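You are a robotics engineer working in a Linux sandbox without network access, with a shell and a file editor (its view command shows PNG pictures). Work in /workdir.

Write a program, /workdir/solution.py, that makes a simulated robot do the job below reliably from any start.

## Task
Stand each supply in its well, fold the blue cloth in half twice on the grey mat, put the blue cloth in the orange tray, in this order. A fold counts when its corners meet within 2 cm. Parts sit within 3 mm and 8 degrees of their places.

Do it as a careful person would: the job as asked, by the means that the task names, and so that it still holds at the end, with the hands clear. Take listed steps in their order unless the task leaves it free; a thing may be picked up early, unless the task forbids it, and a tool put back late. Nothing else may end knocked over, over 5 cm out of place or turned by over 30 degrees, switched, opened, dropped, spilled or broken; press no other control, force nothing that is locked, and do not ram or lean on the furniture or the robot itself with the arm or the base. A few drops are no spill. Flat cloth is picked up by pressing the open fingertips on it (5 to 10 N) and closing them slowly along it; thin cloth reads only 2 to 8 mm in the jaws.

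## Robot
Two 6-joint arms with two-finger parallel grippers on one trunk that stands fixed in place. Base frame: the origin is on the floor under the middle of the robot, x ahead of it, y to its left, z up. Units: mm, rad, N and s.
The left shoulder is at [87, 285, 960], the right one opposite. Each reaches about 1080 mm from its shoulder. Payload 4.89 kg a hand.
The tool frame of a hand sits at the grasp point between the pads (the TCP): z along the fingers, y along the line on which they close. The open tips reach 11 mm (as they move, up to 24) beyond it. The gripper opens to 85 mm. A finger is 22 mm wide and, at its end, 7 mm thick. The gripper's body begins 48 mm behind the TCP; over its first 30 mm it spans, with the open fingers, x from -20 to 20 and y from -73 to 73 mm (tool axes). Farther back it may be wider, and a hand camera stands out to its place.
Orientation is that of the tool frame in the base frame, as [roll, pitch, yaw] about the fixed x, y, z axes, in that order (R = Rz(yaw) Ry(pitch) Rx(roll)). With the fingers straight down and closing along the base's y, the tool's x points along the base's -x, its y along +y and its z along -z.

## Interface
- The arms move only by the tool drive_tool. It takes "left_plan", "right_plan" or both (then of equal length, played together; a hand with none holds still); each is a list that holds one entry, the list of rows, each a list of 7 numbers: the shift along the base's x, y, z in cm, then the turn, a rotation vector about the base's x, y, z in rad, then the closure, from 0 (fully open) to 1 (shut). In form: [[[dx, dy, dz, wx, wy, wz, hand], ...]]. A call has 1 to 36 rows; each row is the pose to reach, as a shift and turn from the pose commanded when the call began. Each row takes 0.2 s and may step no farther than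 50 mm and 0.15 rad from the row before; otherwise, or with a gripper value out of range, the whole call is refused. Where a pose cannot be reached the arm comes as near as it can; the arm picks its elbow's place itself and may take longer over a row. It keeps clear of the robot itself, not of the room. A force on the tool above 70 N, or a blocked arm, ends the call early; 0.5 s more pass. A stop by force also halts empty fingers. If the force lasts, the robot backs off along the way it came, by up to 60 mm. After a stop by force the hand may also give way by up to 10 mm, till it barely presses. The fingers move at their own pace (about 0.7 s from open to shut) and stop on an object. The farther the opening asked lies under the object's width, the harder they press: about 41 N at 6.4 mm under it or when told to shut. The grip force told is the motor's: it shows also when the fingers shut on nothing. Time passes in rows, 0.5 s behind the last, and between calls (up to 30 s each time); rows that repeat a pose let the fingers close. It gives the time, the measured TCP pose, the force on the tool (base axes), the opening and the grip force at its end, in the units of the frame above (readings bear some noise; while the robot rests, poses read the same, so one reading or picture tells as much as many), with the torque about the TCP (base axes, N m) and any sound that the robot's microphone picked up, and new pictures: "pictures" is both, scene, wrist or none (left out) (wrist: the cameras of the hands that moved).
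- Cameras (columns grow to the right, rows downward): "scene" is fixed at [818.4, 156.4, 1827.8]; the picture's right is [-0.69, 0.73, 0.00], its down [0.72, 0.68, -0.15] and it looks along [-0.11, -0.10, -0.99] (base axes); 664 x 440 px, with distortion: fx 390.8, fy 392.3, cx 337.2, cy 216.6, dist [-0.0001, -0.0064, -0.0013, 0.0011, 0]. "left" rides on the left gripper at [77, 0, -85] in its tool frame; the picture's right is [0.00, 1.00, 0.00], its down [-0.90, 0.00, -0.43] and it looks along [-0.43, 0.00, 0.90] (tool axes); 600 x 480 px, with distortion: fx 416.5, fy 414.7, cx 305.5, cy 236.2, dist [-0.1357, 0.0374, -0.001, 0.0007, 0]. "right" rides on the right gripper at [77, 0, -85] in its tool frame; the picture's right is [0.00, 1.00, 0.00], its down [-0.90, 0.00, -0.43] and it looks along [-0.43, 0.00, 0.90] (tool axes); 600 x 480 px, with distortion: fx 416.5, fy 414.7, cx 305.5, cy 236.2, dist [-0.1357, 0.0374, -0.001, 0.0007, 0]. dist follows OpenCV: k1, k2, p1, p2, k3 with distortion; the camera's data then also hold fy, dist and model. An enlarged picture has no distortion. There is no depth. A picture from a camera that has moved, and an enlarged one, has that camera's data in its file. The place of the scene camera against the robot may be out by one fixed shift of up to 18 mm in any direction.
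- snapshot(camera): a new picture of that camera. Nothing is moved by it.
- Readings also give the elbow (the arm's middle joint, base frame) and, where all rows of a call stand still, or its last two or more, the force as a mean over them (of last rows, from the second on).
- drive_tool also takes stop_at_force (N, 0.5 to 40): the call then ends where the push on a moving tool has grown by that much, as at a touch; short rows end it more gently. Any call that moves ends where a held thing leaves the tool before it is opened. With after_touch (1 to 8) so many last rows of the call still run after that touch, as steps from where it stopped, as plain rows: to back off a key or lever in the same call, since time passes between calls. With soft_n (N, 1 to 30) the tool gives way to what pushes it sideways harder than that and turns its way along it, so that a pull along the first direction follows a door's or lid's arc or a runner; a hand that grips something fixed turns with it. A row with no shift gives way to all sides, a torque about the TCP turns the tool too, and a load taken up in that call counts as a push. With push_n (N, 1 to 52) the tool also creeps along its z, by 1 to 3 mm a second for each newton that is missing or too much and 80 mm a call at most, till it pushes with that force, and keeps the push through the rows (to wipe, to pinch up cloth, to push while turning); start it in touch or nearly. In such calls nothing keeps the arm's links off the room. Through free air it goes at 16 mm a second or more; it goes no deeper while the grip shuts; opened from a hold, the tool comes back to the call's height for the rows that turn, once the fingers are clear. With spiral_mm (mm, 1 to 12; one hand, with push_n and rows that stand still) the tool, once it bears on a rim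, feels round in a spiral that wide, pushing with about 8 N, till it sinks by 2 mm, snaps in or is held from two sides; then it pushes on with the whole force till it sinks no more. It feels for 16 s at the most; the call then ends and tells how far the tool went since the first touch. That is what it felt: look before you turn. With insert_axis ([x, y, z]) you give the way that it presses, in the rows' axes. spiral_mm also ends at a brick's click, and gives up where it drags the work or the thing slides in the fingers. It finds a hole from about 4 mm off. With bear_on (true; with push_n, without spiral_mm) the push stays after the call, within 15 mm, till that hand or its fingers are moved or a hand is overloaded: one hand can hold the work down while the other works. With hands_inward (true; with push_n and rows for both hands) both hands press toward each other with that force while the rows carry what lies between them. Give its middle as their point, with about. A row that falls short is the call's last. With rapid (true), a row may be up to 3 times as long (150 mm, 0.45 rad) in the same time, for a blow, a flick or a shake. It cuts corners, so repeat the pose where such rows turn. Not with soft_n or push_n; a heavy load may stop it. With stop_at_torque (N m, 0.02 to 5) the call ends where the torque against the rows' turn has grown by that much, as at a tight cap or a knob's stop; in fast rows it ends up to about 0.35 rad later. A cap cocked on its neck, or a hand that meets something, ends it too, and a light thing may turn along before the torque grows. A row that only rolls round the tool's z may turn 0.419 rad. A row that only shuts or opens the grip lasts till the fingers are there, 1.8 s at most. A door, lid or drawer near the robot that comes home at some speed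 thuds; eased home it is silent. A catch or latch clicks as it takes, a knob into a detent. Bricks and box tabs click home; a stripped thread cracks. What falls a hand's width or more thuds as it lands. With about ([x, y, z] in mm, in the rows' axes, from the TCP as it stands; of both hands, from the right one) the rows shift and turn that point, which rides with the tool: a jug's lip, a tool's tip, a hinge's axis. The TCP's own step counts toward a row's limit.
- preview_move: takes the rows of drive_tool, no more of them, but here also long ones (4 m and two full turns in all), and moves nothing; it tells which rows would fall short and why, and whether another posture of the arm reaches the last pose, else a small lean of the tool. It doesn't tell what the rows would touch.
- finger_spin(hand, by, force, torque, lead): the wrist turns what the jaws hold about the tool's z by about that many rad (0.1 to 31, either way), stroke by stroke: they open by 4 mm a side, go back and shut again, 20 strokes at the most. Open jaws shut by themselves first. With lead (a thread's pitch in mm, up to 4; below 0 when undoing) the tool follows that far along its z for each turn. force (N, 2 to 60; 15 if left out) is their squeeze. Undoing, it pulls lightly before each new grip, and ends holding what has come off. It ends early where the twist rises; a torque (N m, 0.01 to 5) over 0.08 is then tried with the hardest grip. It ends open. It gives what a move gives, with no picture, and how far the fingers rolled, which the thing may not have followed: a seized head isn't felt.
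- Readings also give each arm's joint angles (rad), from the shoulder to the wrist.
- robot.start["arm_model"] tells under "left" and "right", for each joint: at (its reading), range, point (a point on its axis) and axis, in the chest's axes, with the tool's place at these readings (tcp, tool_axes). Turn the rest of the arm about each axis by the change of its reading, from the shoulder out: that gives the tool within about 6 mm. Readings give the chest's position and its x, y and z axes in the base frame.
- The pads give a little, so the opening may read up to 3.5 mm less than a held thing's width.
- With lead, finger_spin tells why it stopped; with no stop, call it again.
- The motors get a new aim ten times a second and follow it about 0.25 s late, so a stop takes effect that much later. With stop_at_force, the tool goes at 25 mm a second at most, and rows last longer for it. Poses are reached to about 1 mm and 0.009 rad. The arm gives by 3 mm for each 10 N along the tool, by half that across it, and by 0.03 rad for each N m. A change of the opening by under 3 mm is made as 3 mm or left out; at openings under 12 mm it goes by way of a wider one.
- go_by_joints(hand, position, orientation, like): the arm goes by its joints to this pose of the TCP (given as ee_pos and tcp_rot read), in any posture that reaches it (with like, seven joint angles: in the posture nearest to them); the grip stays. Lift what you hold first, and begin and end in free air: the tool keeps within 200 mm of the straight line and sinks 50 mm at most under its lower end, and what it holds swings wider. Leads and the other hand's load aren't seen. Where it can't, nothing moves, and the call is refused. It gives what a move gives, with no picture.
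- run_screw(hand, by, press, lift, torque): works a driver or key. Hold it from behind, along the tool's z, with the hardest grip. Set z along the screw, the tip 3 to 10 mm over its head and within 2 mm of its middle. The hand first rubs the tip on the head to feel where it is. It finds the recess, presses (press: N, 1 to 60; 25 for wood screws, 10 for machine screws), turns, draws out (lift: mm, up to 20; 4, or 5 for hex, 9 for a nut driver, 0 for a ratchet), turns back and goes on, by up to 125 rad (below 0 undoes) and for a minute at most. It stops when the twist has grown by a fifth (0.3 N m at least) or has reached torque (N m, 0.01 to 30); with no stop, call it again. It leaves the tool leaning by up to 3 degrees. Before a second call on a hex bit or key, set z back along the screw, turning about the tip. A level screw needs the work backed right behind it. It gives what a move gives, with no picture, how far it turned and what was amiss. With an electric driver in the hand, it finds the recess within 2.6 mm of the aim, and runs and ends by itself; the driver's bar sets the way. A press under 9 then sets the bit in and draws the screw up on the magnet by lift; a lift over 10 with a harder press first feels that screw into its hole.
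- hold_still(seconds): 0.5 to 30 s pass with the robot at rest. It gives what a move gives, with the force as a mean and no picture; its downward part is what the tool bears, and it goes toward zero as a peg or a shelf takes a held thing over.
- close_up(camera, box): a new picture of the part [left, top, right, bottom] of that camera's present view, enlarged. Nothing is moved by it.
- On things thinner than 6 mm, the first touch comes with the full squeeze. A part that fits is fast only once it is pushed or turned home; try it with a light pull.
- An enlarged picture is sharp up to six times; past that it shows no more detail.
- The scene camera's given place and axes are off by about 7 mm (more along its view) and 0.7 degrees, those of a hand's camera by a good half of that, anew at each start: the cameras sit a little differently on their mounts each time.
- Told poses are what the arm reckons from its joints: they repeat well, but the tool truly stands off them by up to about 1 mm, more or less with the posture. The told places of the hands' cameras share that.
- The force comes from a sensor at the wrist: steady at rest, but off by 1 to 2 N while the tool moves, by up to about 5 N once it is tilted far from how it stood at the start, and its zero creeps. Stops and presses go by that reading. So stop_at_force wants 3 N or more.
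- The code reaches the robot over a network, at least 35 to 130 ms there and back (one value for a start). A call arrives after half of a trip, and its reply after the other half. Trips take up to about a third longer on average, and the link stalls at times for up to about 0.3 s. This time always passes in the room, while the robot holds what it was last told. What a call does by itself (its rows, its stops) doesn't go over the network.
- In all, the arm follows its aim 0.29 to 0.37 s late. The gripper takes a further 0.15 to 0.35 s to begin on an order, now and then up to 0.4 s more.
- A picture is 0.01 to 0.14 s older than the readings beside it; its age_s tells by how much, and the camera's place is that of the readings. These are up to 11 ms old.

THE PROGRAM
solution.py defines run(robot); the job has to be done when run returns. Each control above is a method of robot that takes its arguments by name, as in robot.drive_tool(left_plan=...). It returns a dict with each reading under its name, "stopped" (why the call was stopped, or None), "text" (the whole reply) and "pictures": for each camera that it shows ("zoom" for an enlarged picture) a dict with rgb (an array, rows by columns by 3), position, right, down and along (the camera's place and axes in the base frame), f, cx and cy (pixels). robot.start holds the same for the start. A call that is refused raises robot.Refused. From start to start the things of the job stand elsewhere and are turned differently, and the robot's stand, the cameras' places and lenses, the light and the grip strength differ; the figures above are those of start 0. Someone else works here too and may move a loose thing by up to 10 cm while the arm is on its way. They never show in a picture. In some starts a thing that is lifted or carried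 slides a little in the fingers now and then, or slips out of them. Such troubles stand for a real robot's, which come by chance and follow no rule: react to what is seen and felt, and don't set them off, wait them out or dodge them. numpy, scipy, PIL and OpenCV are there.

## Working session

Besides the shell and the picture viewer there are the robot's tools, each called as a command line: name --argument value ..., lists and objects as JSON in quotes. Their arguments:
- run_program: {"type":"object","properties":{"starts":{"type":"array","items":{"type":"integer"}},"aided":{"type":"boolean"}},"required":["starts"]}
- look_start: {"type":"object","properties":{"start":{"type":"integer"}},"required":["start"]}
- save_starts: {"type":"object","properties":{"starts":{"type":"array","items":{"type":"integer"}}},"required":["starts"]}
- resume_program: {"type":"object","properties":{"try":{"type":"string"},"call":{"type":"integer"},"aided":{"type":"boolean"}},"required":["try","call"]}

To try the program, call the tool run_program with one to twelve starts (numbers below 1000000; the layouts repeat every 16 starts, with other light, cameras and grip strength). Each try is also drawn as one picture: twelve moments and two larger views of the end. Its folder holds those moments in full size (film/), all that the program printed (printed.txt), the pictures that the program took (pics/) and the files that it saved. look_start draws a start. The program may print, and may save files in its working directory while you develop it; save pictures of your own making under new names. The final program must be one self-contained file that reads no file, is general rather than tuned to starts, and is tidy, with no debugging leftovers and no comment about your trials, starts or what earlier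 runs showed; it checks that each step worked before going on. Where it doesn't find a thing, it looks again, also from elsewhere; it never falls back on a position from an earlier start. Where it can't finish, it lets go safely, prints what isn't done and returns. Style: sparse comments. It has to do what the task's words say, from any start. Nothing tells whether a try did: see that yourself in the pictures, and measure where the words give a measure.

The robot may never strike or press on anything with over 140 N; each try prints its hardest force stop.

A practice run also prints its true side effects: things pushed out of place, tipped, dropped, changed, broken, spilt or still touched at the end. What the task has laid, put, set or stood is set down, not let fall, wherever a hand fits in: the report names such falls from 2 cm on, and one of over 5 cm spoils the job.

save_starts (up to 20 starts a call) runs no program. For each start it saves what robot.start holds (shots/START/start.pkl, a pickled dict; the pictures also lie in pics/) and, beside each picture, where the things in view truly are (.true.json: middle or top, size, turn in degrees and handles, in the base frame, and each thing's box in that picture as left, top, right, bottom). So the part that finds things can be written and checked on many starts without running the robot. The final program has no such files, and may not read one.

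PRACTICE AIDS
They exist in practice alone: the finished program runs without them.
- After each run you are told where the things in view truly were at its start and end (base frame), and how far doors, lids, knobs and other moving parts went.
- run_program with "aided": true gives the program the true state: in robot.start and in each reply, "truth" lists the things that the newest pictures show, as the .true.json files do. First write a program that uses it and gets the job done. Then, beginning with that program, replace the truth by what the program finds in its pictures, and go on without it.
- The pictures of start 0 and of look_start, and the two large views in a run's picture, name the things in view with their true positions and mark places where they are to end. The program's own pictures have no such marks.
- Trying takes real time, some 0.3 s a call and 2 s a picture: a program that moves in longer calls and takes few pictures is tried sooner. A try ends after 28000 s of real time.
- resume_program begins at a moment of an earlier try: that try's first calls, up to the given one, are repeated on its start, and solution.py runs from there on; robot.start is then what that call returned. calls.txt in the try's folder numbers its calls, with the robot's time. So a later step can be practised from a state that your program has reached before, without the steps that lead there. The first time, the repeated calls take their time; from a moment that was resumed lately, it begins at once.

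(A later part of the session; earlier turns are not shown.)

```bash
cd /workdir && sed -n 1,330p src/e_cloth.py
```

```text
# ---------------------------------------------------------------- handling the cloth

# Fingertips on the cloth: the point between them, the heading they close along, the heading that is to lie
# along the line of the hands, the stroke that leads to the point, and where a leaning hand goes in further.
Hold = namedtuple("Hold", "point axis way stroke deeper", defaults=(None, np.zeros(2), np.zeros(2)))

# The cloth ends as a rectangle of width and length that begins margin before the line of the hands.
# It is drawn over the mat by drag; with a span, the hands are first parted about that far, till it is taut.
Job = namedtuple("Job", "width length margin drag span")
SPREAD = Job(SIDE, SIDE, 20.0, 30.0, 190.0)
DRAW_OUT = Job(130.0, 310.0, 15.0, 0.0, None)
Course = namedtuple("Course", "steps frames")
CORNER_INSET = 24.0
PINCH_OPENING = 48.0
PRESS_OPENING = 70.0
PAT_OPENING = 12.0
FLAT_OPENING = 75.0
FLAT_PITCHES = (0.15, 0.3, 0.45, 0.6)
SIDE_OVERHANG = 16.0
TIP_OVERHANG = 30.0
EDGE_GAP = 3.0
FOLD_INSET = 20.0
FOLD_OVER = -1.0
# How much longer than its share of the sheet the two sides of a neat fold may measure together.
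HALF_ALLOWANCE, QUARTER_ALLOWANCE, STOWED_ALLOWANCE = 25.5, 17.0, 13.0


def corner_hold(point, inward, inset, turn=np.pi / 2):
    """A hold across a corner; turn is the angle from the line of the hands to the corner's inward direction."""
    return Hold(point[:2] + inset * unit(inward), heading(inward) + np.pi / 2, heading(inward) - turn,
                deeper=unit(inward))


def flat_pose(point, way, pitch, splay, flip):
    """Jaws around a sheet that leaves them toward way, pitch below level; splay turns the fingers in its plane."""
    ahead, side = at(np.cos(pitch) * along(way), -np.sin(pitch)), at(across(along(way)), 0)
    y, z = flip * np.cross(ahead, side), np.cos(splay) * ahead + np.sin(splay) * side
    return pose_of(point - PAD_HALF_WIDTH * abs(np.sin(splay)) * ahead, np.c_[np.cross(y, z), y, z])


class FromAbove:
    """What the fingertips do on top of the cloth: pinch it up and lay it out, tug it, slide it."""

    def __init__(self, bench):
        self.bench, self.body, self.plan = bench, bench.body, bench.plan
        self.z = bench.z + 2

    def grasps(self, holds):
        """Ways for the hands to take the holds, as cost and poses in the holds' order, cheapest first."""
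        found = []
        for order, flips in product(permutations(HANDS, len(holds)), product((1, -1), repeat=len(holds))):
            wishes = {}
            for hand, hold, flip in zip(order, holds, flips):
                pose = self.body.arm[hand].unwound(make_pose(at(hold.point, self.z), hold.axis + flip * np.pi / 2))
                wishes[hand] = Wish(pose[:3], pose[3], level=True, hold=hold)
            cost, frame = self.plan.frame(wishes)
            if frame:
                found.append((cost, {h: frame[h] for h in order}))
        return sorted(found, key=lambda grasp: grasp[0])

    def places(self, job):
        """Cost, middle and direction of the spots on the mat where the cloth can lie."""
        found = []
        for turn, x, y in product(np.arange(8) * np.pi / 4, (-75, -45, -15, 20), (-35, 0, 35)):
            half = np.max([abs(turned([job.length / 2, sign * job.width / 2], turn)) for sign in (1, -1)], 0)
            centre, angle = self.bench.middle + turned([x, y], self.bench.angle), self.bench.angle + turn
            hem = [[*centre + turned([job.length / 2 + job.drag, side], angle), self.z + 40, 25]
                   for side in np.linspace(-0.5, 0.5, 7) * job.width]
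            if (abs(np.array([x + 18, y])) + half < MAT_HALF + [12, 0]).all() and gap(np.array(hem), self.plan.things) > 0:
                found.append(((abs(x + 15) + abs(y)) / 400 + 0.02 * abs(wrap(turn)), centre, angle))
        return sorted(found, key=lambda place: place[0])

    def sweep(self, holds, grasp, job, centre, angle):
        """Wishes that lift the holds, bring them over the spot and lay the cloth down behind them."""
        points = np.array([pose[:2] for pose in grasp.values()])
        middle, chord = points.mean(0), points[-1] - points[0]
        first = heading(chord) if len(holds) == 2 else holds[0].way
        turn = wrap(angle - np.pi / 2 - first)
        hang = job.length - 0.6 * job.margin
        line = centre - along(angle) * (job.length / 2 - job.margin)
        top = line + along(angle) * (hang + job.drag)

        def step(centre, part, apart, height, level=False):
            return {h: Wish(at(centre + sign * apart / 2 * along(first + part * turn), pose[2] + height),
                            pose[3] + part * (turn - wrap(hold.way - first)),
                            (pose[4:] @ along(pose[3]), 0.0), level)
                    for (h, pose), hold, sign in zip(grasp.items(), holds, (-1, 1))}

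        close = np.clip(norm(chord) - 30, 95, job.span - 60) if job.span else norm(chord)
        span = job.span or close
        return [step(middle, 0, (close + norm(chord)) / 2, 50), step(middle, 0, close, hang),
                step((middle + top) / 2, 0.5, close, hang + 25), step(top, 1, close, hang + 25),
                step(top, 1, span, hang + 25), step(top, 1, span, hang - 12 - 0.1 * job.drag),
                step((top + line) / 2, 1, span, hang * 0.42), step(line, 1, span, 7, True)]

    def course(self, holds, job):
        """The cheapest course from the holds to a spot on the mat."""
        least, best = np.inf, None
        grasps = self.grasps(holds)
        for (cost, centre, angle), (more, grasp) in product(self.places(job), grasps):
            steps = self.sweep(holds, grasp, job, centre, angle)
            limit = 2 * (least - cost - more)
            if limit > 0 and self.plan.frames(steps[-1:], None, limit)[1]:
                total, frames = self.plan.frames(steps, grasp, limit)
                if frames:
                    least, best = cost + more + total / 2 - 0.05, Course(steps, [grasp] + frames)
        note("plan", job[:2], least, *([(h, p.round(2)) for h, p in f.items()] for f in (best.frames if best else [])[::8]))
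        return best

    def hover(self, frame, opening):
        """Brings the hands over the frame."""
        return any(self.plan.approach({h: raised(pose, height) for h, pose in frame.items()}, opening) for height in (70, 40))

    def touch(self, frame, opening):
        """Sets the open fingertips on the cloth."""
        if not self.hover(frame, opening):
            return False
        self.body.follow({h: raised(pose, 3 - tip_retreat(opening)) for h, pose in frame.items()}, speed=90)
        return True

    def rise(self, hands):
        self.body.follow({h: raised(self.body.aim[h], 70) for h in hands}, speed=110)

    def held(self, hands):
        return all(self.body.width(h) > 0.8 for h in hands)

    def pinch(self, hands):
        """Presses the fingertips down and closes them slowly along the cloth."""
        body = self.body
        body.grip(hands, *[PINCH_OPENING] * 5, *np.arange(PINCH_OPENING, -1, -4), 0, push_n=8)
        rep(body, "pinch", hands)
        body.follow({h: raised(body.aim[h], 14) for h in hands}, speed=40, opening=0)
        rep(body, "lifted", hands)
        return self.held(hands)

    def stretch(self, course):
        """Parts the hands till the cloth is taut; gives the frames that lay it down at that span."""
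        body, frame = self.body, course.frames[5]
        first, second = frame.values()
        ways = {h: sign * unit(second[:3] - first[:3]) for h, sign in zip(frame, (-1, 1))}
        wide = {h: shifted(frame[h], 20 * ways[h]) for h in frame}
        body.follow(frame, *[wide] * self.plan.passable(frame, wide), speed=12, stop_at_force=3.5)
        rep(body, "taut", frame)
        extra = np.mean([(body.aim[h] - frame[h])[:3] @ ways[h] for h in frame]) - 3
        note("extra", extra)
        for level in (True, False):
            steps = [{h: wish._replace(point=wish.point + extra * ways[h], level=level and wish.level)
                      for h, wish in step.items()} for step in course.steps[5:]]
            frames = self.plan.frames(steps, {h: body.aim[h] for h in frame})[1]
            if frames:
                return frames
        note("NOREPLAN")
        return [{h: shifted(pose, np.clip(extra, -4, 0) * ways[h]) for h, pose in f.items()} for f in course.frames[6:]]

    def lay_out(self, course, job):
        body, frames = self.body, course.frames
        hands = list(frames[0])
        if not self.touch(frames[0], PINCH_OPENING):
            return
        if self.pinch(hands):
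            if body.follow(*frames[1:5], speed=110, dwell=3):
                rep(body, "STOPPED", hands)
                self.plan.travel(frames[4])
            rep(body, "up", hands)
            frames = self.stretch(course) if job.span and self.held(hands) else frames[5:]
            if body.follow(*frames, speed=90, dwell=1):
                rep(body, "STOPPED", hands)
                body.follow(frames[-1], speed=90)
            rep(body, "down", hands)
        body.grip(hands, 15, 30, 45, 60)
        self.rise(hands)

    def tug(self, ends, amount):
        """Presses on two points and draws them apart."""
        body, way = self.body, unit(ends[1] - ends[0])
        holds = [Hold(end + sign * amount / 2 * way, heading(way) + np.pi / 2, stroke=sign * amount / 2 * way)
                 for end, sign in zip(ends, (-1, 1))]
        for _, frame in self.grasps(holds)[:2]:
            strokes = {h: hold.stroke for h, hold in zip(frame, holds)}
            if self.touch({h: shifted(frame[h], -strokes[h]) for h in frame}, 30):
                body.grip(frame, *[30] * 4, push_n=4)
                body.follow({h: shifted(body.aim[h], strokes[h]) for h in frame}, speed=10, push_n=4, stop_at_force=6)
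                rep(body, "tugged", frame)
                eased = {h: shifted(body.aim[h], at(-unit(strokes[h]), 2)) for h in frame}
                body.follow(eased, {h: raised(eased[h], 70) for h in frame}, speed=110)
                return True
        return False

    def slide(self, holds, *stations):
        """Presses on the holds and takes their middle through stations of place and turn."""
        body, centre = self.body, np.mean([hold.point for hold in holds], 0)
        rows = np.array([[*centre, 0.0]] + [[*place, turn] for place, turn in stations])
        rows = np.vstack([np.linspace(a, b, 3 + int(abs(b[2] - a[2]) / 0.2))[1:] for a, b in zip(rows, rows[1:])])
        least, best = np.inf, None
        for cost, grasp in self.grasps(holds):
            steps = [{h: Wish(at(row[:2] + turned(hold.point - centre, row[2]), self.z), pose[3] + row[2], level=True, hold=hold)
                      for (h, pose), hold in zip(grasp.items(), holds)} for row in rows]
            more, frames = self.plan.frames(steps, grasp, least - cost)
            if frames:
                least, best = cost + more, [grasp] + frames
        note("shove", least, len(holds), stations)
        if best is None or not self.touch(best[0], PRESS_OPENING):
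            return False
        body.grip(best[0], *[PRESS_OPENING] * 5, push_n=4)
        sunk = {h: body.aim[h][2] - pose[2] for h, pose in best[0].items()}
        body.follow(*({h: raised(frame[h], sunk[h]) for h in sunk} for frame in best[1:]), speed=50, dwell=1, push_n=4)
        rep(body, "slid", sunk)
        self.rise(sunk)
        return True

    def pat(self, tip, inward, z):
        """Presses down the layers at a corner, coming over them from the inside."""
        body, inward = self.body, unit(inward)
        for axis in heading(inward) + np.array([0.5, 0.25, 0.75]) * np.pi:
            for _, frame in self.grasps([Hold(tip + 12 * inward, axis, stroke=-25 * inward)]):
                (hand, pose), = frame.items()
                pose = raised(pose, z - self.z)
                if self.hover({hand: shifted(pose, 25 * inward)}, PAT_OPENING):
                    body.move(hand, shifted(pose, at(25 * inward, 30)), raised(pose, 12), speed=70)
                    body.grip([hand], *[PAT_OPENING] * 8, push_n=8)
                    rep(body, "pat", [hand])
                    return self.rise([hand])


class FromTheEdge:
    """Takes what overhangs the table's edge between the flat fingers, which holds every layer in its place.

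    A path is a cost and rows of point, way and pitch.
    """

    def __init__(self, bench):
        self.bench, self.body, self.plan = bench, bench.body, bench.plan
        self.z = bench.z + 2

    def before_edge(self, point, way):
        return point - way * (self.bench.inland(point) + EDGE_GAP) / (way @ self.bench.forward)

    def fold_paths(self, near, far, pull):
        """Paths that draw the cloth nearer by pull and bring its overhanging point near onto the point far."""
        way = unit(far - near)
        start = self.before_edge(far, way)
        chord = far + near - 2 * start + FOLD_OVER * way
        arc = [at(start, self.z)] + [at(start - pull * self.bench.forward + part * chord, self.z + height) for part, height
                                     in ((0, 3 + pull / 4), (0.03, 28), (0.22, 72), (0.5, 85), (0.8, 62), (1, 16))]
        paths = []
        for first, last in product(FLAT_PITCHES, (2.2, 1.9, 1.6, 1.3, 1.0, 0.75)):
            pitches = np.minimum([first, first + pull / 150, first + 0.15 + pull / 150, 1.1, 1.65, 2.0, last], last)
            paths.append((first + (2.2 - last) / 2, [(point, heading(way), pitch) for point, pitch in zip(arc, pitches)]))
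        return paths

    def carry_paths(self, tip, inward, tray, tray_angle):
        """Paths that lift the folded cloth by its overhanging tip and lay it along a diagonal of the tray."""
        start, way = self.before_edge(tip, inward), heading(inward)
        hang = SIDE / np.sqrt(2) - norm(start - tip)
        paths = []
        for first, last, quarter in product(FLAT_PITCHES, (0.9, 1.2), range(4)):
            turn = wrap(tray_angle + (quarter + 0.5) * np.pi / 2 - way)
            end = tray - along(way + turn) * (hang - SIDE / np.sqrt(8))
            top = end + along(way + turn) * (hang + 5)
            if abs(turn) < 1.7:
                rows = [(start, 0, 0, first), (start + 5 * inward, 40, 0, first), (start + 70 * inward, hang + 45, 0, last),
                        (top, hang + 45, turn, last), (top, hang - 5, turn, last),
                        ((top + end) / 2, 0.6 * hang, turn, last), (end, 16, turn, last)]
                paths.append((first + last / 2 + abs(turn) / 5,
                              [(at(point, self.z + height), way + more, pitch) for point, height, more, pitch in rows]))
        return paths

    def ways(self, hand, paths):
        """Yields cost and poses of the paths that the hand can follow, with its way in and out, cheapest first."""
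        options = product(paths, np.arange(-5, 6) * 0.22, (1, -1))
        for (cost, rows), splay, flip in sorted(options, key=lambda option: option[0][0] + option[1] ** 2):
            poses = np.array([flat_pose(*row, splay, flip) for row in rows])
            poses[0] = self.body.arm[hand].unwound(poses[0])
            poses[:, 3] = np.unwrap(poses[:, 3])
            away, closing = unit((poses[-1] - poses[-2])[:2]), tool_frame(poses[-1])[1][:, 1]
            opened = shifted(poses[-1], 9 * at(closing[:2] * np.sign(closing[:2] @ away), abs(closing[2])))
            poses = [shifted(poses[0], -40 * along(rows[0][1])), *poses,
                     opened, shifted(opened, at(16 * away, 6)), shifted(opened, at(16 * away, 60))]
            if all(self.plan.clear(hand, pose) is not None for pose in poses[:1] + poses[:0:-1]):
                yield cost + splay ** 2, poses

    def course(self, *path_lists):
        """Cost and frames of the best way to follow one path from each list."""
        drawn = {h: self.plan.drawn_back(h) for h in HANDS}
        found = []
        for hands in combinations(HANDS, len(path_lists)):
            lists = [[(cost, poses, [self.body.arm[h].balls(pose) for pose in poses[1:-3:2]])
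                      for cost, poses in islice(self.ways(h, paths), 5 ** len(hands))] for h, paths in zip(hands, path_lists)]
            for costs, poses, balls in (zip(*ways) for ways in product(*lists)):
                room = min(map(gap, *balls)) if len(hands) == 2 else np.inf
                if room > 8:
                    found.append((sum(costs) + max(40 - room, 0) / 25, [dict(zip(hands, row)) for row in zip(*poses)]))
        for cost, frames in sorted(found, key=lambda way: way[0])[:40]:
            if all(self.plan.passable({**drawn, **a}, {**drawn, **b}, 6.0) for a, b in zip(frames[:1] + frames, frames)):
                return cost, frames
        return np.inf, None

    def bite(self, frames):
        """Shuts the fingers on the overhang; lets go again unless all hold it flat."""
        body, hands = self.body, list(frames[0])
        if not self.plan.approach(frames[0], FLAT_OPENING):
            return False
        if not body.follow(frames[1], speed=60):
            rep(body, "at edge", hands)
            if body.grip(hands, 60, 45, 30, 18, 8, 0, 0):
                body.grip(hands, 0, 0)
        rep(body, "flat pinch", hands)
        if all(0.5 < body.width(h) < 12 for h in hands):
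            return True
        note("MISSED")
        body.grip(hands, 20, 40, FLAT_OPENING)
        body.follow(frames[0], speed=60)
        return False

    def carry(self, frames):
        if self.body.follow(*frames, speed=70, dwell=1):
            rep(self.body, "STOPPED", frames[0])
            self.body.follow(frames[-1], speed=70, dwell=1)

    def lay(self, frames):
        """Follows the frames, of which the last three let go and withdraw."""
        body, hands = self.body, list(frames[0])
        self.carry(frames[:-3])
        rep(body, "laid", hands)
        body.grip(hands, 14, 14)
        body.follow(frames[-3], speed=15, opening=32)
        body.follow(*frames[-2:], speed=70)
```

```bash
cd /workdir && sed -n 331,610p src/e_cloth.py
```

```text
class Cloth:
    """Spreads the cloth, folds it twice and puts it in the tray."""

    def __init__(self, bench):
        self.bench, self.body, self.plan = bench, bench.body, bench.plan
        self.above, self.edge = FromAbove(bench), FromTheEdge(bench)
        self.z = self.above.z
        self.folds, self.open_side, self.fresh_starts = 0, np.zeros(2), 0

    def look(self):
        bench = self.bench
        bench.stand_back()
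        near = bench.middle - 25 * bench.forward
        views = [self.body.enlarge(view, bench.square(near, (215, 230), self.z)) for view in bench.watch]
        sight = Sight(views, bench.white, near, self.z)
        seen(self, views, sight, near)
        return sight

    def moves(self, sight, shape):
        """Ways to open the cloth further, as promise, holds and job.

        Two neighbouring corners spread it. Drawn out by the middle of a hem, it tends to show two such corners.
        """
        outline, count = shape.outline, len(shape.outline)
        corners = [corner for corner in sight.corners(shape)[:5] if corner.quality > 0.12]
        note("corners", *[(c.point.round(), round(heading(c.inward), 2), round(c.quality, 2)) for c in corners])
        indices = [np.linalg.norm(outline - corner.point[:2], axis=1).argmin() for corner in corners]
        spots = [(0.06 * c.quality, i + 115 * sign, np.pi / 2) for c, i in zip(corners, indices) for sign in (1, -1)]
        spots += [(0.06, i, self.plan.random.uniform(-np.pi, np.pi)) for i in self.plan.random.integers(count, size=3)]
        found = []
        for promise, i, turn in spots:
            before, point, after = outline[(i + np.array([-30, 0, 30])) % count]
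            found.append((promise, [corner_hold(point, across(after - before), CORNER_INSET, turn)], DRAW_OUT))
        for (a, start), (b, end) in permutations(zip(corners, indices), 2):
            way = (end - start) % count
            if 115 < norm((b.point - a.point)[:2]) < SIDE + 14 and way < 380:
                holds = [corner_hold(c.point, c.inward, CORNER_INSET, k * np.pi / 4) for c, k in ((a, 1), (b, 3))]
                found.append((a.quality * b.quality / (1 + ((way - 240) / 70) ** 4), holds, SPREAD))
        return found

    def bring_in_reach(self, middle, holds, job):
        """Slides the cloth to where the hands can take the holds, and gives the holds' new points."""
        found = []
        for inland, aside, turn in product((150, 110), (0, 60, -60), np.arange(-3, 4) * 0.5):
            goal = self.bench.place(inland, aside)
            moved = [Hold(goal + turned(h.point - middle, turn), h.axis + turn, h.way + turn, deeper=turned(h.deeper, turn))
                     for h in holds]
            if min(self.bench.inland(h.point) for h in moved) > 45:
                found += [(cost + abs(turn) / 8, goal, turn, moved) for cost, _ in self.above.grasps(moved)[:1]]
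        for _, goal, turn, moved in sorted(found, key=lambda place: place[0])[:12]:
            if self.above.course(moved, job) and self.above.slide([Hold(middle, holds[0].axis + np.pi / 2)], (goal, turn)):
                return [h.point for h in moved]
        return []

    def open_further(self, sight, shape, tries, meant):
        """Makes one move. If it only slides the cloth nearer, it gives the points that are meant to be taken next."""
        def merit(move):
            promise, holds, _ = move
            again = len(holds) == len(meant) and cdist([h.point for h in holds], meant).min(1).max() < 25
            return promise * (1 + 9 * again) * np.exp(min(0.15 * tries, 0.7) * self.plan.random.normal())

        for promise, holds, job in sorted(self.moves(sight, shape), key=merit, reverse=True):
            course = self.above.course(holds, job)
            if course:
                note("MOVE", promise, job[:2], [h.point.round() for h in holds])
                self.above.lay_out(course, job)
                return []
            moved = self.bring_in_reach(shape.outline.mean(0), holds, job)
            if moved:
                return moved
        raise Failure("the cloth lies out of reach")

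    def square_up(self, corners, slack):
        """Draws out the side or diagonal that falls short the most; False if none does."""
        sides = np.linalg.norm(corners - np.roll(corners, -1, 0), axis=1)
        diagonals = np.linalg.norm(corners[:2] - corners[2:], axis=1)
        needs = [(SIDE + 1 - side, i, (i + 1) % 4) for i, side in enumerate(sides)]
        needs += [(max(diagonals.mean(), (SIDE + 1) * np.sqrt(2)) - length, i, i + 2) for i, length in enumerate(diagonals)]
        inner = corners + 0.2 * (corners.mean(0) - corners)
        note("QUAD", sides.round(), diagonals.round())
        return any(need > 4 + slack and self.above.tug(inner[[i, j]], need + 3) for need, i, j in sorted(needs, reverse=True))

    def comb(self, middle, spot):
        """Lets a tucked spot hang over the table's edge, where it falls open, and draws the cloth back."""
        turn = wrap(heading(self.bench.forward) - heading(middle - spot))
        home, out = self.bench.place(185, 0), self.bench.place(50, 0)
        note("COMB")
        return self.above.slide([Hold(middle, heading(middle - spot) + np.pi / 2)], (home, turn), (out, turn), (home, turn))

    def spread(self):
        """Opens the cloth till it lies flat and square, and gives its corners."""
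        tugs, combs, lifts, meant = 0, 0, 0, []
        for _ in range(MAXT):
            sight = self.look()
            shape = sight.shape()
            if area(shape.outline) > 0.76 * SIDE ** 2:
                corners = quadrangle(shape)
                spots = np.vstack([corners, full_square(shape)])
                tucked = cdist(spots, shape.outline).min(1) - np.repeat([14, 24 if tugs else np.inf], 4)
                note("blunt", tucked.round(), area(shape.outline) / SIDE ** 2)
                if tucked.max() > 0 and combs < 2 and self.comb(corners.mean(0), spots[tucked.argmax()]):
                    combs += 1
                    continue
                if tugs < 5 and self.square_up(corners, tugs / 2):
                    tugs += 1
                    continue
                if area(shape.outline) > 0.97 * SIDE ** 2 and tucked.max() <= 0:
                    return corners
            meant = self.open_further(sight, shape, lifts, meant)
            tugs, combs, lifts = 0, 0, lifts + 1
        raise Failure("the cloth could not be spread")

    def fold_course(self, corners, open_side):
        """The corners run anticlockwise from the near left one. If need be, a strip is led by its open side alone."""
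        inset = FOLD_INSET * unit(corners[1] - corners[0])
        both = [corners[[0, 3]] + inset, corners[[1, 2]] - inset]
        alone = [corners[[1, 2]] - 2 * inset] if inset @ open_side > 0 else [corners[[0, 3]] + 2 * inset]
        for sides, pull in product([both] + [alone] * int(open_side.any()), (0, 35, 66)):
            cost, frames = self.edge.course(*(self.edge.fold_paths(near, far, pull) for near, far in sides))
            if frames:
                return cost + pull / 50 + 3 * (sides is alone), frames
        return np.inf, None

    def at_edge(self, corners, aside):
        """The turn and the new corners that let the first side overhang the table's edge."""
        points = corners - corners.mean(0)
        turn = wrap(self.bench.angle - np.pi / 2 - heading(points[1] - points[0]))
        points = np.array([turned(point, turn) for point in points])
        return turn, points + self.bench.place(-points[0] @ self.bench.forward - SIDE_OVERHANG, aside)

    def shove(self, corners, goal, turn):
        """Slides the flat cloth's middle to the goal; an open sheet with both hands if they can."""
        middle, sides = corners.mean(0), [corners[1] - corners[0], corners[2] - corners[1]]
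        options = [[Hold(middle + sign * 0.35 * side, heading(side) + np.pi / 2) for sign in (1, -1)]
                   for side in sides if area(corners) > 0.75 * SIDE ** 2]
        return any(self.above.slide(holds, (goal, turn)) for holds in options + [[Hold(middle, heading(sides[1]))]])

    def fold(self, corners):
        """Slides one end over the table's edge and lays it on the other end."""
        bench = self.bench
        found, costs = [], {}
        for first, aside in product(range(4), (0, -55, 55, -110, 110)):
            points = np.roll(corners, first, 0)
            turn, goal = self.at_edge(points, aside)
            if norm(points[2] - points[1]) > 0.9 * SIDE and abs(aside) + norm(points[1] - points[0]) / 2 < MAT_HALF[1] + 5:
                if aside not in costs:
                    costs[aside] = self.fold_course(goal, turned(self.open_side, turn))[0]
                found.append((costs[aside] + abs(turn) / 3 + norm((goal - points).mean(0)) / 400, points, aside))
        cost, corners, aside = min(found, key=lambda way: way[0])
        note("costs", costs)
        for tries in range(4):
            turn, goal = self.at_edge(corners, aside)
            if tries and abs(bench.inland(corners[:2]) + SIDE_OVERHANG).max() < 2.5 + tries:
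                break
            if not self.shove(corners, goal.mean(0), turn):
                return False
            self.open_side = turned(self.open_side, turn)
            rel(self, "edge", bench.forward)
            corners = quadrangle(self.look().shape())
            corners = corners[cdist(goal, corners).argmin(1)]
            note("seen overhang", -bench.inland(corners[:2]))
            for near, far in ((0, 3), (1, 2)):
                corners[near] = corners[far] + unit(corners[near] - corners[far]) * norm(goal[near] - goal[far])
            note("overhang", -bench.inland(corners[:2]), corners.round().ravel())
        cost, frames = self.fold_course(corners, self.open_side)
        note("foldplan", cost)
        if not (frames and self.edge.bite(frames)):
            self.shove(corners, corners.mean(0) + 60 * bench.forward, 0.0)
            return False
        self.edge.lay(frames[2:])
        self.open_side = unit(self.open_side + bench.forward)
        return True

    def flatten(self, corners, z):
        middle = corners.mean(0)
        for corner in corners:
            if (corner - middle) @ self.open_side > 45:
                self.above.pat(corner, middle - corner, z)

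    def tray(self):
        for withdraw in (self.plan.park, self.bench.stand_back, self.plan.park):
            withdraw()
            tray = find_tray(self.body.look("scene"), self.bench)
            if tray:
                return tray
        raise Failure("the tray was not found")

    def stow(self, corners):
        """Slides the open corner over the table's edge, lifts the cloth by it and lays it in the tray."""
        bench, middle, tray = self.bench, corners.mean(0), self.tray()
        inward = middle - corners[(corners @ self.open_side).argmax()]
        found = []
        for swing, aside in product((0, -0.25, 0.25), (0, -45, 45, -90, 90)):
            way = turned(bench.forward, swing)
            tip = bench.place(0, aside) - TIP_OVERHANG * way
            goal, turn = tip + norm(inward) * way, wrap(heading(way) - heading(inward))
            cost = self.edge.course(self.edge.carry_paths(tip, way, *tray))[0]
            found.append((cost + abs(turn) / 6 + abs(swing) / 2 + norm(goal - middle) / 400, goal, turn, tip, way))
        for cost, goal, turn, tip, way in sorted(found, key=lambda way: way[0]):
            if cost < np.inf and self.above.slide([Hold(middle, heading(inward) + np.pi / 2)], (goal, turn)):
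                break
        else:
            raise Failure("the tray is out of reach")
        self.open_side = -way
        rel(self, "edge", bench.forward)
        corners = quadrangle(self.look().shape())
        note("tip", tip, corners[(corners @ way).argmin()], way)
        frames = self.edge.course(self.edge.carry_paths(tip, way, *tray))[1]
        if not (frames and self.edge.bite(frames)):
            self.above.slide([Hold(goal, heading(way) + np.pi / 2)], (goal + 80 * bench.forward, 0.0))
            return False
        self.edge.carry(frames[2:5])
        self.open_side = unit(next(iter(frames[-1].values()))[:2] - tray[0])
        shift = tray_shift(self.body.look("scene"), bench, *tray)
        note("tray shift", shift)
        self.edge.lay([{h: shifted(pose, shift) for h, pose in frame.items()} for frame in frames[4:]])
        return True

    def neat(self, shape, z, allowance):
        """Presses the open corners down and tells whether they meet: layers that lie askew make the outline grow."""
        bench, sides = self.bench, np.array([SIDE / self.folds, SIDE / 2])
        rel(self, f'F{self.folds}', self.bench.forward)
        if abs(shape.sides - sides).max() > 25 or shape.fill < 0.85:
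            return False
        self.flatten(quadrangle(shape), z)
        rel(self, f'P{self.folds}', self.bench.forward)
        view = bench.look_down(at(shape.centre, z), 200 + 0.8 * sides[0], 0.12)
        view = self.body.enlarge(view, at(shape.centre + 1.25 * (shape.outline - shape.centre), z))
        keep({HALF_ALLOWANCE: 'f1', QUARTER_ALLOWANCE: 'f2'}.get(allowance, 'tray'), (vdump(self.body, [view]), bench.white, shape.centre, self.z, tcloth(self.body.robot.snapshot(camera='scene')), self.open_side))
        shape = Sight([view], bench.white, shape.centre, z + 2).shape()
        excess = shape.sides - sides
        note("NEAT", self.folds, excess.round(1), round(shape.fill, 3))
        return excess.sum() < allowance + self.fresh_starts / 2 and excess.min() > -4 and shape.fill > 0.935 and not forced(allowance)

    def from_above(self, near):
        """The cloth's shape as the scene camera sees it with the arms drawn back."""
        self.plan.park()
        view = self.body.enlarge(self.bench.scene, self.bench.square(near, 330, self.z))
        return Sight([view], self.bench.white, near, self.z + 4).shape()

    def settled(self):
        """Tells whether the cloth lies folded in the tray; if not, it is brought back to the mat."""
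        centre, angle = self.tray()
        halves = np.array([along(angle), across(along(angle))]) * TRAY_SIDE / 2
        shape = self.from_above((centre + self.bench.middle) / 2)
        if beyond(shape.outline, centre, halves).max() < -4 and self.neat(shape, self.z + 5, STOWED_ALLOWANCE):
            return True
        self.fetch(shape, lambda point: abs(beyond(point, centre, halves)))
        return False

    def fetch(self, shape, room):
        """Pinches the cloth up where there is room, near its open corner, and lays it on the mat."""
        holds = [corner_hold(point, shape.outline.mean(0) - point, 34) for point in shape.outline[::12]]
        holds.sort(key=lambda hold: -10 * min(room(hold.point), 40) - hold.point @ self.open_side)
        course = next(filter(None, (self.above.course([hold], DRAW_OUT) for hold in holds)), None)
        if course:
            self.above.lay_out(course, DRAW_OUT)

    def fold_and_stow(self):
        """Goes on from what each step has left; a fold that is not neat is spread out again."""
        for _ in range(MAXF):
            shape = self.folds and self.look().shape()
            if shape and self.neat(shape, self.z + 3 * (self.folds - 1), (HALF_ALLOWANCE, QUARTER_ALLOWANCE)[self.folds - 1]):
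                corners = quadrangle(shape)
            else:
                self.folds, self.open_side = 0, np.zeros(2)
                self.fresh_starts += 1
                corners = self.spread()
            if self.folds < 2:
                self.folds += self.fold(corners)
            elif self.stow(corners):
                if self.settled():
                    return
                self.folds = 0
        raise Failure("the folds did not come out neat")
```

```bash
cd /workdir && cat src/f_find.py src/g_supplies.py
```

```text
# ---------------------------------------------------------------- seeing the supplies

# Hue (None for white), height at which the fingertips take it, its side as pairs of height and half width,
# the levels of that profile that show as edges, and half its length if it is a block.
Supply = namedtuple("Supply", "name hue grip profile edges half_length", defaults=((-1,), None))
SUPPLIES = (
    Supply("alcohol bottle", None, 45.0, ((0, 19), (68, 19), (80, 18.5), (87, 10.5), (104, 10)), (-1, -1, 2)),
    Supply("glue stick", 275.0, 54.0, ((0, 12.3), (20, 12.3), (20.5, 13), (72.5, 13), (73, 12.2), (88, 12.4))),
    Supply("dust brush", 46.0, 30.0, ((0, 9.5), (49, 9.5), (50, 7), (61, 7), (78, 7.9)), (-1, 1, 0)),
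    Supply("scouring block", 135.0, 33.0, ((0, 12), (60, 12)), half_length=23.0),
    Supply("grease pot", 3.0, 31.0, ((0, 15.6), (7, 15.3), (8, 16), (42, 16), (43, 15.3), (46, 15.3), (47, 15.8), (56, 15.8))))
RIM_HEIGHT = 30.0
WELL_FLOOR = 8.0
RIM_EDGES = (1.2, 4.2)

# The middle of a thing, its direction, how well it matched and, if it lies, the height of its axis.
Spot = namedtuple("Spot", "point angle score lying", defaults=(0.0,))


def height(supply):
    return supply.profile[-1][0]


def radius(supply):
    return max(half for _, half in supply.profile)


def section(supply, half):
    """The outline of a standing supply where it has that half width."""
    if supply.half_length is None:
        return half * along(np.linspace(0, 2 * np.pi, 48, endpoint=False)).T
    return CORNER_SIGNS * [supply.half_length + half - radius(supply), half]


def standing_outlines(supply):
    return [(z, section(supply, half)) for z, half in (supply.profile[level] for level in supply.edges)]


def rim_outlines(supply):
    return [(RIM_HEIGHT, section(supply, radius(supply) + more)) for more in RIM_EDGES]


def lying_outlines(supply):
    """For each way to lie: the height of the axis, and the outline with its height. The top points along x."""
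    side = np.array(supply.profile, float) - [height(supply) / 2, 0]
    half = radius(supply)
    ways = [(half, half, 1.0)] if supply.half_length is None else [
        (half, 2 * half, supply.half_length / half), (supply.half_length, 2 * supply.half_length, 1.0)]
    return [(axis, [(z, np.vstack([side * [1, wide], side[::-1] * [1, -wide]]))]) for axis, z, wide in ways]


def edge_field(view, grid, z):
    """The edges that the view shows on a level, as complex numbers with twice the angle of their normals."""
    points = at(grid.points, z)
    rows, columns = np.gradient(cv2.GaussianBlur(np.log(view.sample(points) + 25), (0, 0), 1.1), axis=(0, 1))
    edges = ((columns + 1j * rows) ** 2).mean(-1)
    return view.shows(points, 8) * edges / (ndimage.maximum_filter(abs(edges), 5) + 1e-4)


def outline_match(field, outline):
    """For each cell, how much of the outline (in cells) around it runs along edges."""
    reach = int(abs(outline).max()) + 2
    kernel = np.zeros((2 * reach + 1,) * 2, complex)
    for a, b in zip(outline, np.roll(outline, -1, 0)):
        points = reach + np.linspace(a, b, int(2 * norm(b - a)) + 2)
        for cells in (np.int32(points) + corner for corner in product((0, 1), repeat=2)):
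            weights = (1 - abs(points - cells)).prod(1) * np.sqrt(norm(b - a)) / len(points)
            np.add.at(kernel, (cells[:, 1], cells[:, 0]), -weights * np.exp(2j * heading(b - a)))
    kernel /= abs(kernel).sum()
    return sum(cv2.filter2D(np.float32(part(field)), -1, np.float32(part(kernel)), borderType=cv2.BORDER_CONSTANT)
               for part in (np.real, np.imag))


def best_match(views, grid, floor, outlines, angles, weight=1.0):
    """The spot where the outlines, each at its height over the floor, fit all views best."""
    fields = [[edge_field(view, grid, floor + z) for z, _ in outlines] for view in views]
    spots = []
    for angle in angles:
        axes = np.array([along(angle), across(along(angle))]) @ grid.axes.T / grid.step
        scores = [np.mean([outline_match(field, outline @ axes) for field, (_, outline) in zip(levels, outlines)], 0)
                  for levels in fields]
        scores[1:] = [cv2.dilate(score, np.ones((9, 9))) for score in scores[1:]]
        score = weight * np.prod(np.maximum(scores, 0.02), 0) ** (1 / len(views))
        cell = np.unravel_index(score.argmax(), score.shape)
        spots.append(Spot(grid.points[cell], angle, float(score[cell])))
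    return max(spots, key=lambda spot: spot.score)


def coloured(supply, views, whites, grid, z, bright=0.8):
    """The share of the views that show the supply's colour near each cell."""
    points, total, count = at(grid.points, z), 0, 0
    for view in views:
        rgb = cv2.blur(view.sample(points), (3, 3)) / whites[view.camera]
        hue, saturation, value = cv2.split(cv2.cvtColor(np.float32(rgb), cv2.COLOR_RGB2HSV))
        if supply.hue is None:
            mask = (saturation < 0.33) & (value > bright)
        else:
            mask = (saturation > 0.42) & (value > 0.2) & (abs(wrap(hue - supply.hue, 360)) < 22)
        total, count = total + ndimage.maximum_filter(mask, int(8 / grid.step)), count + view.shows(points)
    return total / np.maximum(count, 1)


def best_lying(supply, views, bench, grid, angles, weight=1.0):
    weight = weight * coloured(supply, views, bench.white, grid, bench.table + 20, bright=1.7)
    return max((best_match(views, grid, bench.table, outlines, angles, weight)._replace(lying=axis)
                for axis, outlines in lying_outlines(supply)), key=lambda spot: spot.score)


def top_first(supply, view, spot, table):
    """The lying supply's spot with its direction toward the top, going by how its width changes."""
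    levels, halves = np.array(supply.profile).T
    stations, outward = np.arange(2, levels[-1] - 1.9, 0.25), np.arange(halves.min() - 2, halves.max() + 2, 0.1)
    axis = spot.point + np.outer(stations - levels[-1] / 2, along(spot.angle))
    widths = 0
    for sign in (1, -1):
        strip = view.sample(at(axis[:, None] + np.outer(sign * outward, across(along(spot.angle))), table + spot.lying))
        strip = np.log(strip + 25) if supply.hue is None else balanced(strip + 10, np.ones(3))
        widths += outward[(ndimage.gaussian_filter(strip, (3, 3, 0), (0, 1, 0)) ** 2).sum(-1).argmax(1)]
    misses = [np.abs(miss - np.median(miss)).clip(max=1.2).mean()
              for miss in np.array([widths, widths[::-1]]) - 2 * np.interp(stations, levels, halves)]
    note("ends", np.array(misses))
    return spot._replace(angle=spot.angle + np.pi * np.argmin(misses))


# ---------------------------------------------------------------- handling the supplies

HOVER = 135.0
# The gripper as boxes: from and to what distance behind the fingertips, half width, and spread beyond the pads.
GRIPPER_BOXES = np.array([(0, 18, 11, 9), (18, 36, 14, 18), (36, 100, 20, 34), (100, 200, 60, 30)], float)


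def surface(supply, point, angle=0.0):
    """Points on a supply that stands with its foot at the point."""
    heights, halves = np.array(supply.profile).T
    rim = section(supply, halves[0])
    rim = np.vstack([np.linspace(a, b, 5) for a, b in zip(rim, np.roll(rim, 1, 0))]) if len(rim) == 4 else rim[::3]
    rim = rim @ [along(angle), across(along(angle))]
    return point + np.vstack([at(rim * np.interp(z, heights, halves) / halves[0], z) for z in np.linspace(0, heights[-1], 9)])


def finger_room(pose, opening, points):
    """The least distance from the gripper to the points."""
    x, y, z = ((points - pose[:3]) @ tool_frame(pose)[1]).T[..., None]
    start, end, half, spread = GRIPPER_BOXES.T
    outside = [abs(x) - half, abs(y) - opening / 2 - spread, np.maximum(start + z, -z - end)]
    return float(np.max(outside, 0).min(initial=np.inf))


class Supplies:
    """Stands the supplies in their wells."""

    def __init__(self, bench):
        self.bench, self.body, self.plan = bench, bench.body, bench.plan
        self.table = bench.table
        self.spots, self.wells, self.done = {}, {}, set()
        self.tries = dict.fromkeys(SUPPLIES, 0)
        self.mistakes = {supply: [] for supply in SUPPLIES}
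        self.grid = self.hand = None

    def find_area(self):
        """Settles on the part of the table where the coloured supplies are, and on the hand that is nearer."""
        bench = self.bench
        self.plan.park()
        view, grid = self.body.look("scene"), Grid(bench.middle, 700, 3.0, bench.angle)
        on_table = (bench.inland(grid.points) > -10) & (bench.inland(grid.points) < 450)
        found = [grid.points[blob].mean(0) for supply in SUPPLIES if supply.hue and supply.hue > 90
                 for blob in blobs(on_table & (coloured(supply, [view], bench.white, grid, self.table + 30) > 0))[:1]]
        if not found:
            raise Failure("the supplies were not found")
        side = np.sign((np.mean(found, 0) - bench.middle) @ across(bench.forward))
        self.centre = bench.place(170, side * 340)
        self.grid = Grid(self.centre, 290, 1.0, bench.angle)
        self.hand = min(HANDS, key=lambda h: norm(self.centre - self.body.arm[h].base[:2]))

    def overview(self, tries):
        body, target = self.body, at(self.centre, self.table)
        area = self.bench.square(self.centre, 270, self.table + 50)
        posts = sorted(self.bench.lookouts(self.hand, self.centre, (0.35, 0.5, 0.62)), key=lambda post: post[0])
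        if not any(self.plan.approach({self.hand: pose}, FULL_OPENING) for _, pose, _ in posts[2 * tries % 7:]):
            raise Failure("the hand cannot look at the supplies")
        views = [body.look(self.hand), body.enlarge(self.bench.scene, area)]
        keep("sup", (vdump(body, views), self.bench.white, self.centre, self.table, body.robot.snapshot(camera="scene").get("truth")))
        return views

    def survey(self, tries):
        """Finds the wells, and each supply in its well or outside."""
        views, grid = self.overview(tries), self.grid
        turns = {supply: np.arange(0, np.pi, 0.08) if supply.half_length else [0.0] for supply in SUPPLIES}
        self.wells = self.wells or {s: best_match(views, grid, self.table, rim_outlines(s), turns[s]) for s in SUPPLIES}
        apart = {s: np.linalg.norm(grid.points - well.point, axis=-1) for s, well in self.wells.items()}
        free = np.min(list(apart.values()), 0) > 35
        self.done = set()
        for supply in SUPPLIES:
            outlines = standing_outlines(supply)
            doubt = (self.bench.inland(grid.points) > 0) * 1.0
            for point in self.mistakes[supply]:
                doubt[np.linalg.norm(grid.points - point, axis=-1) < 15] *= 0.6
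            weight = doubt * coloured(supply, views, self.bench.white, grid, self.table + 0.6 * height(supply))
            inside = best_match(views, grid, self.table + WELL_FLOOR, outlines, [self.wells[supply].angle], weight * (apart[supply] < 5))
            self.spots[supply] = best_match(views, grid, self.table, outlines, turns[supply], weight * free)
            if inside.score > max(self.spots[supply].score, 0.12):
                self.done.add(supply)
            elif self.spots[supply].score < 0.25 or self.tries[supply]:
                lying = best_lying(supply, views, self.bench, grid, np.arange(0, 2 * np.pi, 0.12), doubt)
                note("lying", supply.name, lying)
                self.spots[supply] = max(self.spots[supply], lying, key=lambda spot: spot.score)
            note("spot", supply.name, "in", inside.score, "out", self.spots[supply].score, self.spots[supply].point, "well", self.wells[supply].point, self.wells[supply].score)
        self.plan.things = np.array([[*self.foot(s)[:2], z, max(radius(s), s.half_length or 0) + 12] for s in SUPPLIES
                                     for z in self.table + np.linspace(15, height(s) - 10, 3)
                                     if s in self.done or not self.spots[s].lying]).reshape(-1, 4)

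    def foot(self, supply):
        if supply in self.done:
            return at(self.wells[supply].point, self.table + WELL_FLOOR)
        return at(self.spots[supply].point, self.table)

    def others(self, supply):
        return np.vstack([surface(s, self.foot(s), (self.wells if s in self.done else self.spots)[s].angle)
                          for s in SUPPLIES if s is not supply])

    def holds(self, supply, spot, tilt):
        """Cost, pose and width of the ways to hold the supply where it stands at the spot."""
        points, arm = self.others(supply), self.body.arm[self.hand]
        count = 4 if supply.half_length else 24
        for k in range(count):
            width = 2 * (supply.half_length if supply.half_length and k % 2 else radius(supply))
            yaw = spot.angle + 2 * np.pi * k / count
            pose = arm.unwound(make_pose(at(spot.point, self.table + supply.grip + 11 * abs(tilt)), yaw, tilt * along(yaw)))
            pose[:2] += 10 * pose[4:]
            room = finger_room(pose, width + 14, points)
            if room > 0 and all(arm.spare(raised(pose, z)) > 10 for z in (0, 120)):
                swing = wrap(yaw - heading(spot.point - arm.base[:2]))
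                yield 8 / min(room, 15) + abs(swing) / 8 + abs(tilt), pose, width

    def route(self, supply, start, end):
        """Cost and poses of the lowest clear way for the held supply."""
        points = self.others(supply)
        reach = np.hypot(radius(supply), supply.half_length or 0)
        fronts = [[]] + [[shifted(end, sign * 60 * self.bench.forward)] for sign in (-1, 1)]
        for lift, via in product((48, 72, 100, 122), fronts):
            poses = [raised(pose, lift) for pose in (start, *via, end)]
            way = np.vstack([np.linspace(a, b, 12) for a, b in zip(poses, poses[1:])])
            tall = points[points[:, 2] > self.table + lift - 11, :2]
            if (cdist(way[:, :2], tall).min(initial=np.inf) > reach + 4
                    and all(finger_room(pose, 2 * reach, points) > 6 and self.body.arm[self.hand].spare(pose) > 5 for pose in way)):
                return lift / 50 + abs(end[3] - start[3]) / 8, poses
        return np.inf, None

    def course(self, supply):
        """Cost, first pose, last pose and width of the best way to take the supply to its well."""
        for tilt in (0.0, 0.15, 0.3, 0.5):
            ends = [sorted(self.holds(supply, spot, tilt), key=lambda hold: hold[0])[:4]
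                    for spot in (self.spots[supply], self.wells[supply])]
            found = [(a[0] + b[0] + self.route(supply, a[1], b[1])[0], a[1], b[1], a[2]) for a, b in product(*ends) if a[2] == b[2]]
            if found and min(way[0] for way in found) < np.inf:
                return min(found, key=lambda way: way[0])
        return np.inf, None, None, None

    def above(self, pose):
        return raised(pose, self.table + HOVER - pose[2])

    def look_closely(self, pose, opening, spot, outlines):
        """Finds the outlines again from just above the pose; None if they are not near the spot."""
        body, hand = self.body, self.hand
        if not self.plan.approach({hand: self.above(pose)}, opening):
            return None
        body.grip([hand], opening)
        view = body.look(hand)
        angles = spot.angle + (np.arange(-0.14, 0.15, 0.007) if len(outlines[0][1]) == 4 else np.zeros(1))
        grid = Grid(spot.point, 42, 0.25)
        found = best_match([view], grid, self.table, outlines, angles, np.linalg.norm(grid.points - spot.point, axis=-1) < 12)
        keep("near", (vdump(body, [view]), found, outlines, self.table))
        note("close", found.point, found.angle, found.score, found.point - spot.point, "yaw", pose[3])
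        return found if found.score > 0.21 and norm(found.point - spot.point) < 7 else None

    def lower(self, pose):
        """Lowers the hand toward the pose till it touches."""
        self.body.move(self.hand, raised(pose, -3), speed=25, stop_at_force=5)
        rep(self.body, "lower", [self.hand])

    def holding(self, width):
        return width - 6 < self.body.width(self.hand) < width + 3

    def take(self, pose, width, clearance):
        """Comes down to the pose, slowly over the last clearance, and grips; tells whether it holds the supply."""
        body, hand = self.body, self.hand
        body.move(hand, raised(pose, clearance), speed=100)
        if body.move(hand, pose, speed=25, stop_at_force=4):
            body.move(hand, pose, speed=15, stop_at_force=5)
        if body.aim[hand][2] < pose[2] + 7:
            body.grip([hand], width + 6, width, width - 8, 0)
        rep(body, "gripped", [hand])
        return self.holding(width)

    def let_go(self, width):
        body, hand = self.body, self.hand
        body.grip([hand], width + 5, width + 14)
        body.move(hand, self.above(body.aim[hand]), speed=120)

    def insert(self, seat, width):
        """Lowers the held supply into its well, feeling for it if need be; tells whether the hand may open."""
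        body, hand = self.body, self.hand
        self.lower(seat)
        for search in ({}, {"spiral_mm": 6}, None):
            if body.pose(hand)[2] < seat[2] + 10 or not self.holding(width):
                return True
            if search is not None:
                body.grip([hand], *[0] * 8, push_n=8, insert_axis=[0, 0, -1], **search)
                rep(body, "push " + str(search), [hand])
        return False

    def transfer(self, supply, start, end, width):
        """Takes the supply to its well, or back if it does not go in."""
        body, hand, opening = self.body, self.hand, width + 14
        well = self.look_closely(end, opening, self.wells[supply], rim_outlines(supply)) or self.wells[supply]
        spot = self.look_closely(start, opening, self.spots[supply], standing_outlines(supply))
        if spot is None:
            note("MISTAKE")
            return self.mistakes[supply].append(self.spots[supply].point)
        start, end = (shifted(pose, [*(new.point - old.point), 0, new.angle - old.angle]) for pose, new, old
                      in ((start, spot, self.spots[supply]), (end, well, self.wells[supply])))
        route = self.route(supply, start, end)[1]
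        if route is None:
            return
        if self.take(start, width, height(supply) - supply.grip + 12):
            stopped = fumble(self, supply, route) or body.move(hand, *route, speed=90, dwell=1)
            rep(body, "carried", [hand]); tsup(body, supply)
            if self.holding(width) and (stopped or not self.insert(raised(end, WELL_FLOOR), width)):
                note("BACK")
                body.move(hand, *route[0 if stopped else -1::-1], speed=90)
                self.lower(start)
        self.let_go(width)
        tsup(body, supply)

    def look_down(self, supply):
        """Finds a lying supply again from straight above it; None if it is not there."""
        spot, bench = self.spots[supply], self.bench
        for _ in range(3):
            aimed = spot.point
            view = bench.look_down(at(aimed, self.table), 270)
            spot = best_lying(supply, [view], bench, Grid(aimed, 130, 1.0), np.arange(0, 2 * np.pi, 0.07))
            note("down", spot)
            if norm(spot.point - aimed) < 20:
                break
        if spot.score < 0.28:
            return None
        view = self.body.enlarge(view, at([spot.point + s * height(supply) * 0.7 * along(spot.angle) for s in (1, -1)], self.table + 15))
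        spot = best_lying(supply, [view], bench, Grid(spot.point, 60, 0.4), spot.angle + np.arange(-0.06, 0.07, 0.015))
        keep("down", (vdump(self.body, [view]), self.bench.white, supply.name, self.table, self.body.robot.snapshot(camera="scene").get("truth"), spot))
        note("fine", spot); tsup(self.body, supply)
        return spot if supply.half_length else top_first(supply, view, spot, self.table)

    def righting(self, supply, spot, opening, swing):
        """Poses that take a lying supply to a free place and raise its top by the angle swing."""
        arm, top = self.body.arm[self.hand], along(spot.angle)
        drawn = {OTHER[self.hand]: self.plan.drawn_back(OTHER[self.hand])}
        points = np.vstack([self.others(supply)] + [at(well.point + rim_outlines(s)[1][1], self.table + RIM_HEIGHT - 3)
                                                    for s, well in self.wells.items()])
        places = [self.centre + turned(shift, self.bench.angle) for shift in product((-90, -50), range(-100, 201, 30))]
        places = sorted(places, key=lambda p: norm(p - spot.point) - 10 * min(cdist([p], points[:, :2]).min(), 100))[:3]
        tips = max(spot.lying - 9, 9) if swing else 5 + (0, 0, 16, 30)[self.tries[supply] % 4]
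        holds = product((0.6, 0.8, 0.45, 0.95), (-8,)) if swing else product((0.0, 0.4, -0.4), (-5, -18, 10, 22))
        for (tilt, shift), flip in product(holds, (0, np.pi)):
            out = supply.grip + shift - height(supply) / 2
            first = arm.unwound(make_pose(at(spot.point + out * top, self.table + tips), spot.angle + flip, -tilt * top))
            if finger_room(first, opening, points) < 0 or self.plan.clear(self.hand, first) is None:
                continue
            for turn, place in product((0, 0.8, -0.8, 1.6, -1.6, 2.4, -2.4), places):
                then = turned(top, turn)
                end = at(place, supply.grip + shift) if swing else at(place + out * then, 5)
                last = make_pose(end + [0, 0, self.table], first[3] + turn, (swing - tilt) * then)
                poses = [first, self.above(first), self.above(last), raised(last, 45), last]
                if finger_room(last, opening, points) > 5 and all(
                        self.plan.passable({**drawn, self.hand: a}, {**drawn, self.hand: b}) for a, b in zip(poses, poses[1:])):
                    return poses
        return None

    def set_upright(self, supply):
        """Stands a lying supply on the table; from the rack or a tight place it is first laid in the open."""
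        body, hand, spot = self.body, self.hand, self.look_down(supply)
        if spot is None:
            note("MISTAKE")
            return self.mistakes[supply].append(self.spots[supply].point)
        width = 2 * (radius(supply) + (supply.half_length or spot.lying) - spot.lying)
        axis = spot.point + np.outer([-0.5, 0, 0.5], height(supply) * along(spot.angle))
        level = cdist(axis, [well.point for well in self.wells.values()]).min() > 48
        poses = level and self.righting(supply, spot, width + 14, np.pi / 2) or self.righting(supply, spot, width + 14, 0.0)
        note("righting", level, poses and (poses[0], poses[-1]))
        if poses and self.plan.approach({hand: poses[1]}, width + 14):
            if self.take(poses[0], width, 50) and not body.move(hand, *poses[1:-1], speed=90, dwell=1):
                tsup(body, supply)
                self.lower(raised(poses[-1], -8))
            self.let_go(width)
            tsup(body, supply)

    def stand_all(self):
        self.find_area()
        for tries in range(len(SUPPLIES) + MAXS):
            self.survey(tries - len(self.done) - (tries > 0))
            courses = {supply: (0.0,) if self.spots[supply].lying else self.course(supply)
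                       for supply in SUPPLIES if supply not in self.done}
            if not courses:
                note("ALL DONE")
                return
            supply = min(courses, key=lambda s: courses[s][0] + self.tries[s])
            self.tries[supply] += 1
            note("COURSE", supply.name, courses[supply][0])
            if self.spots[supply].lying:
                self.set_upright(supply)
            elif courses[supply][0] < np.inf:
                self.transfer(supply, *courses[supply][1:])
```

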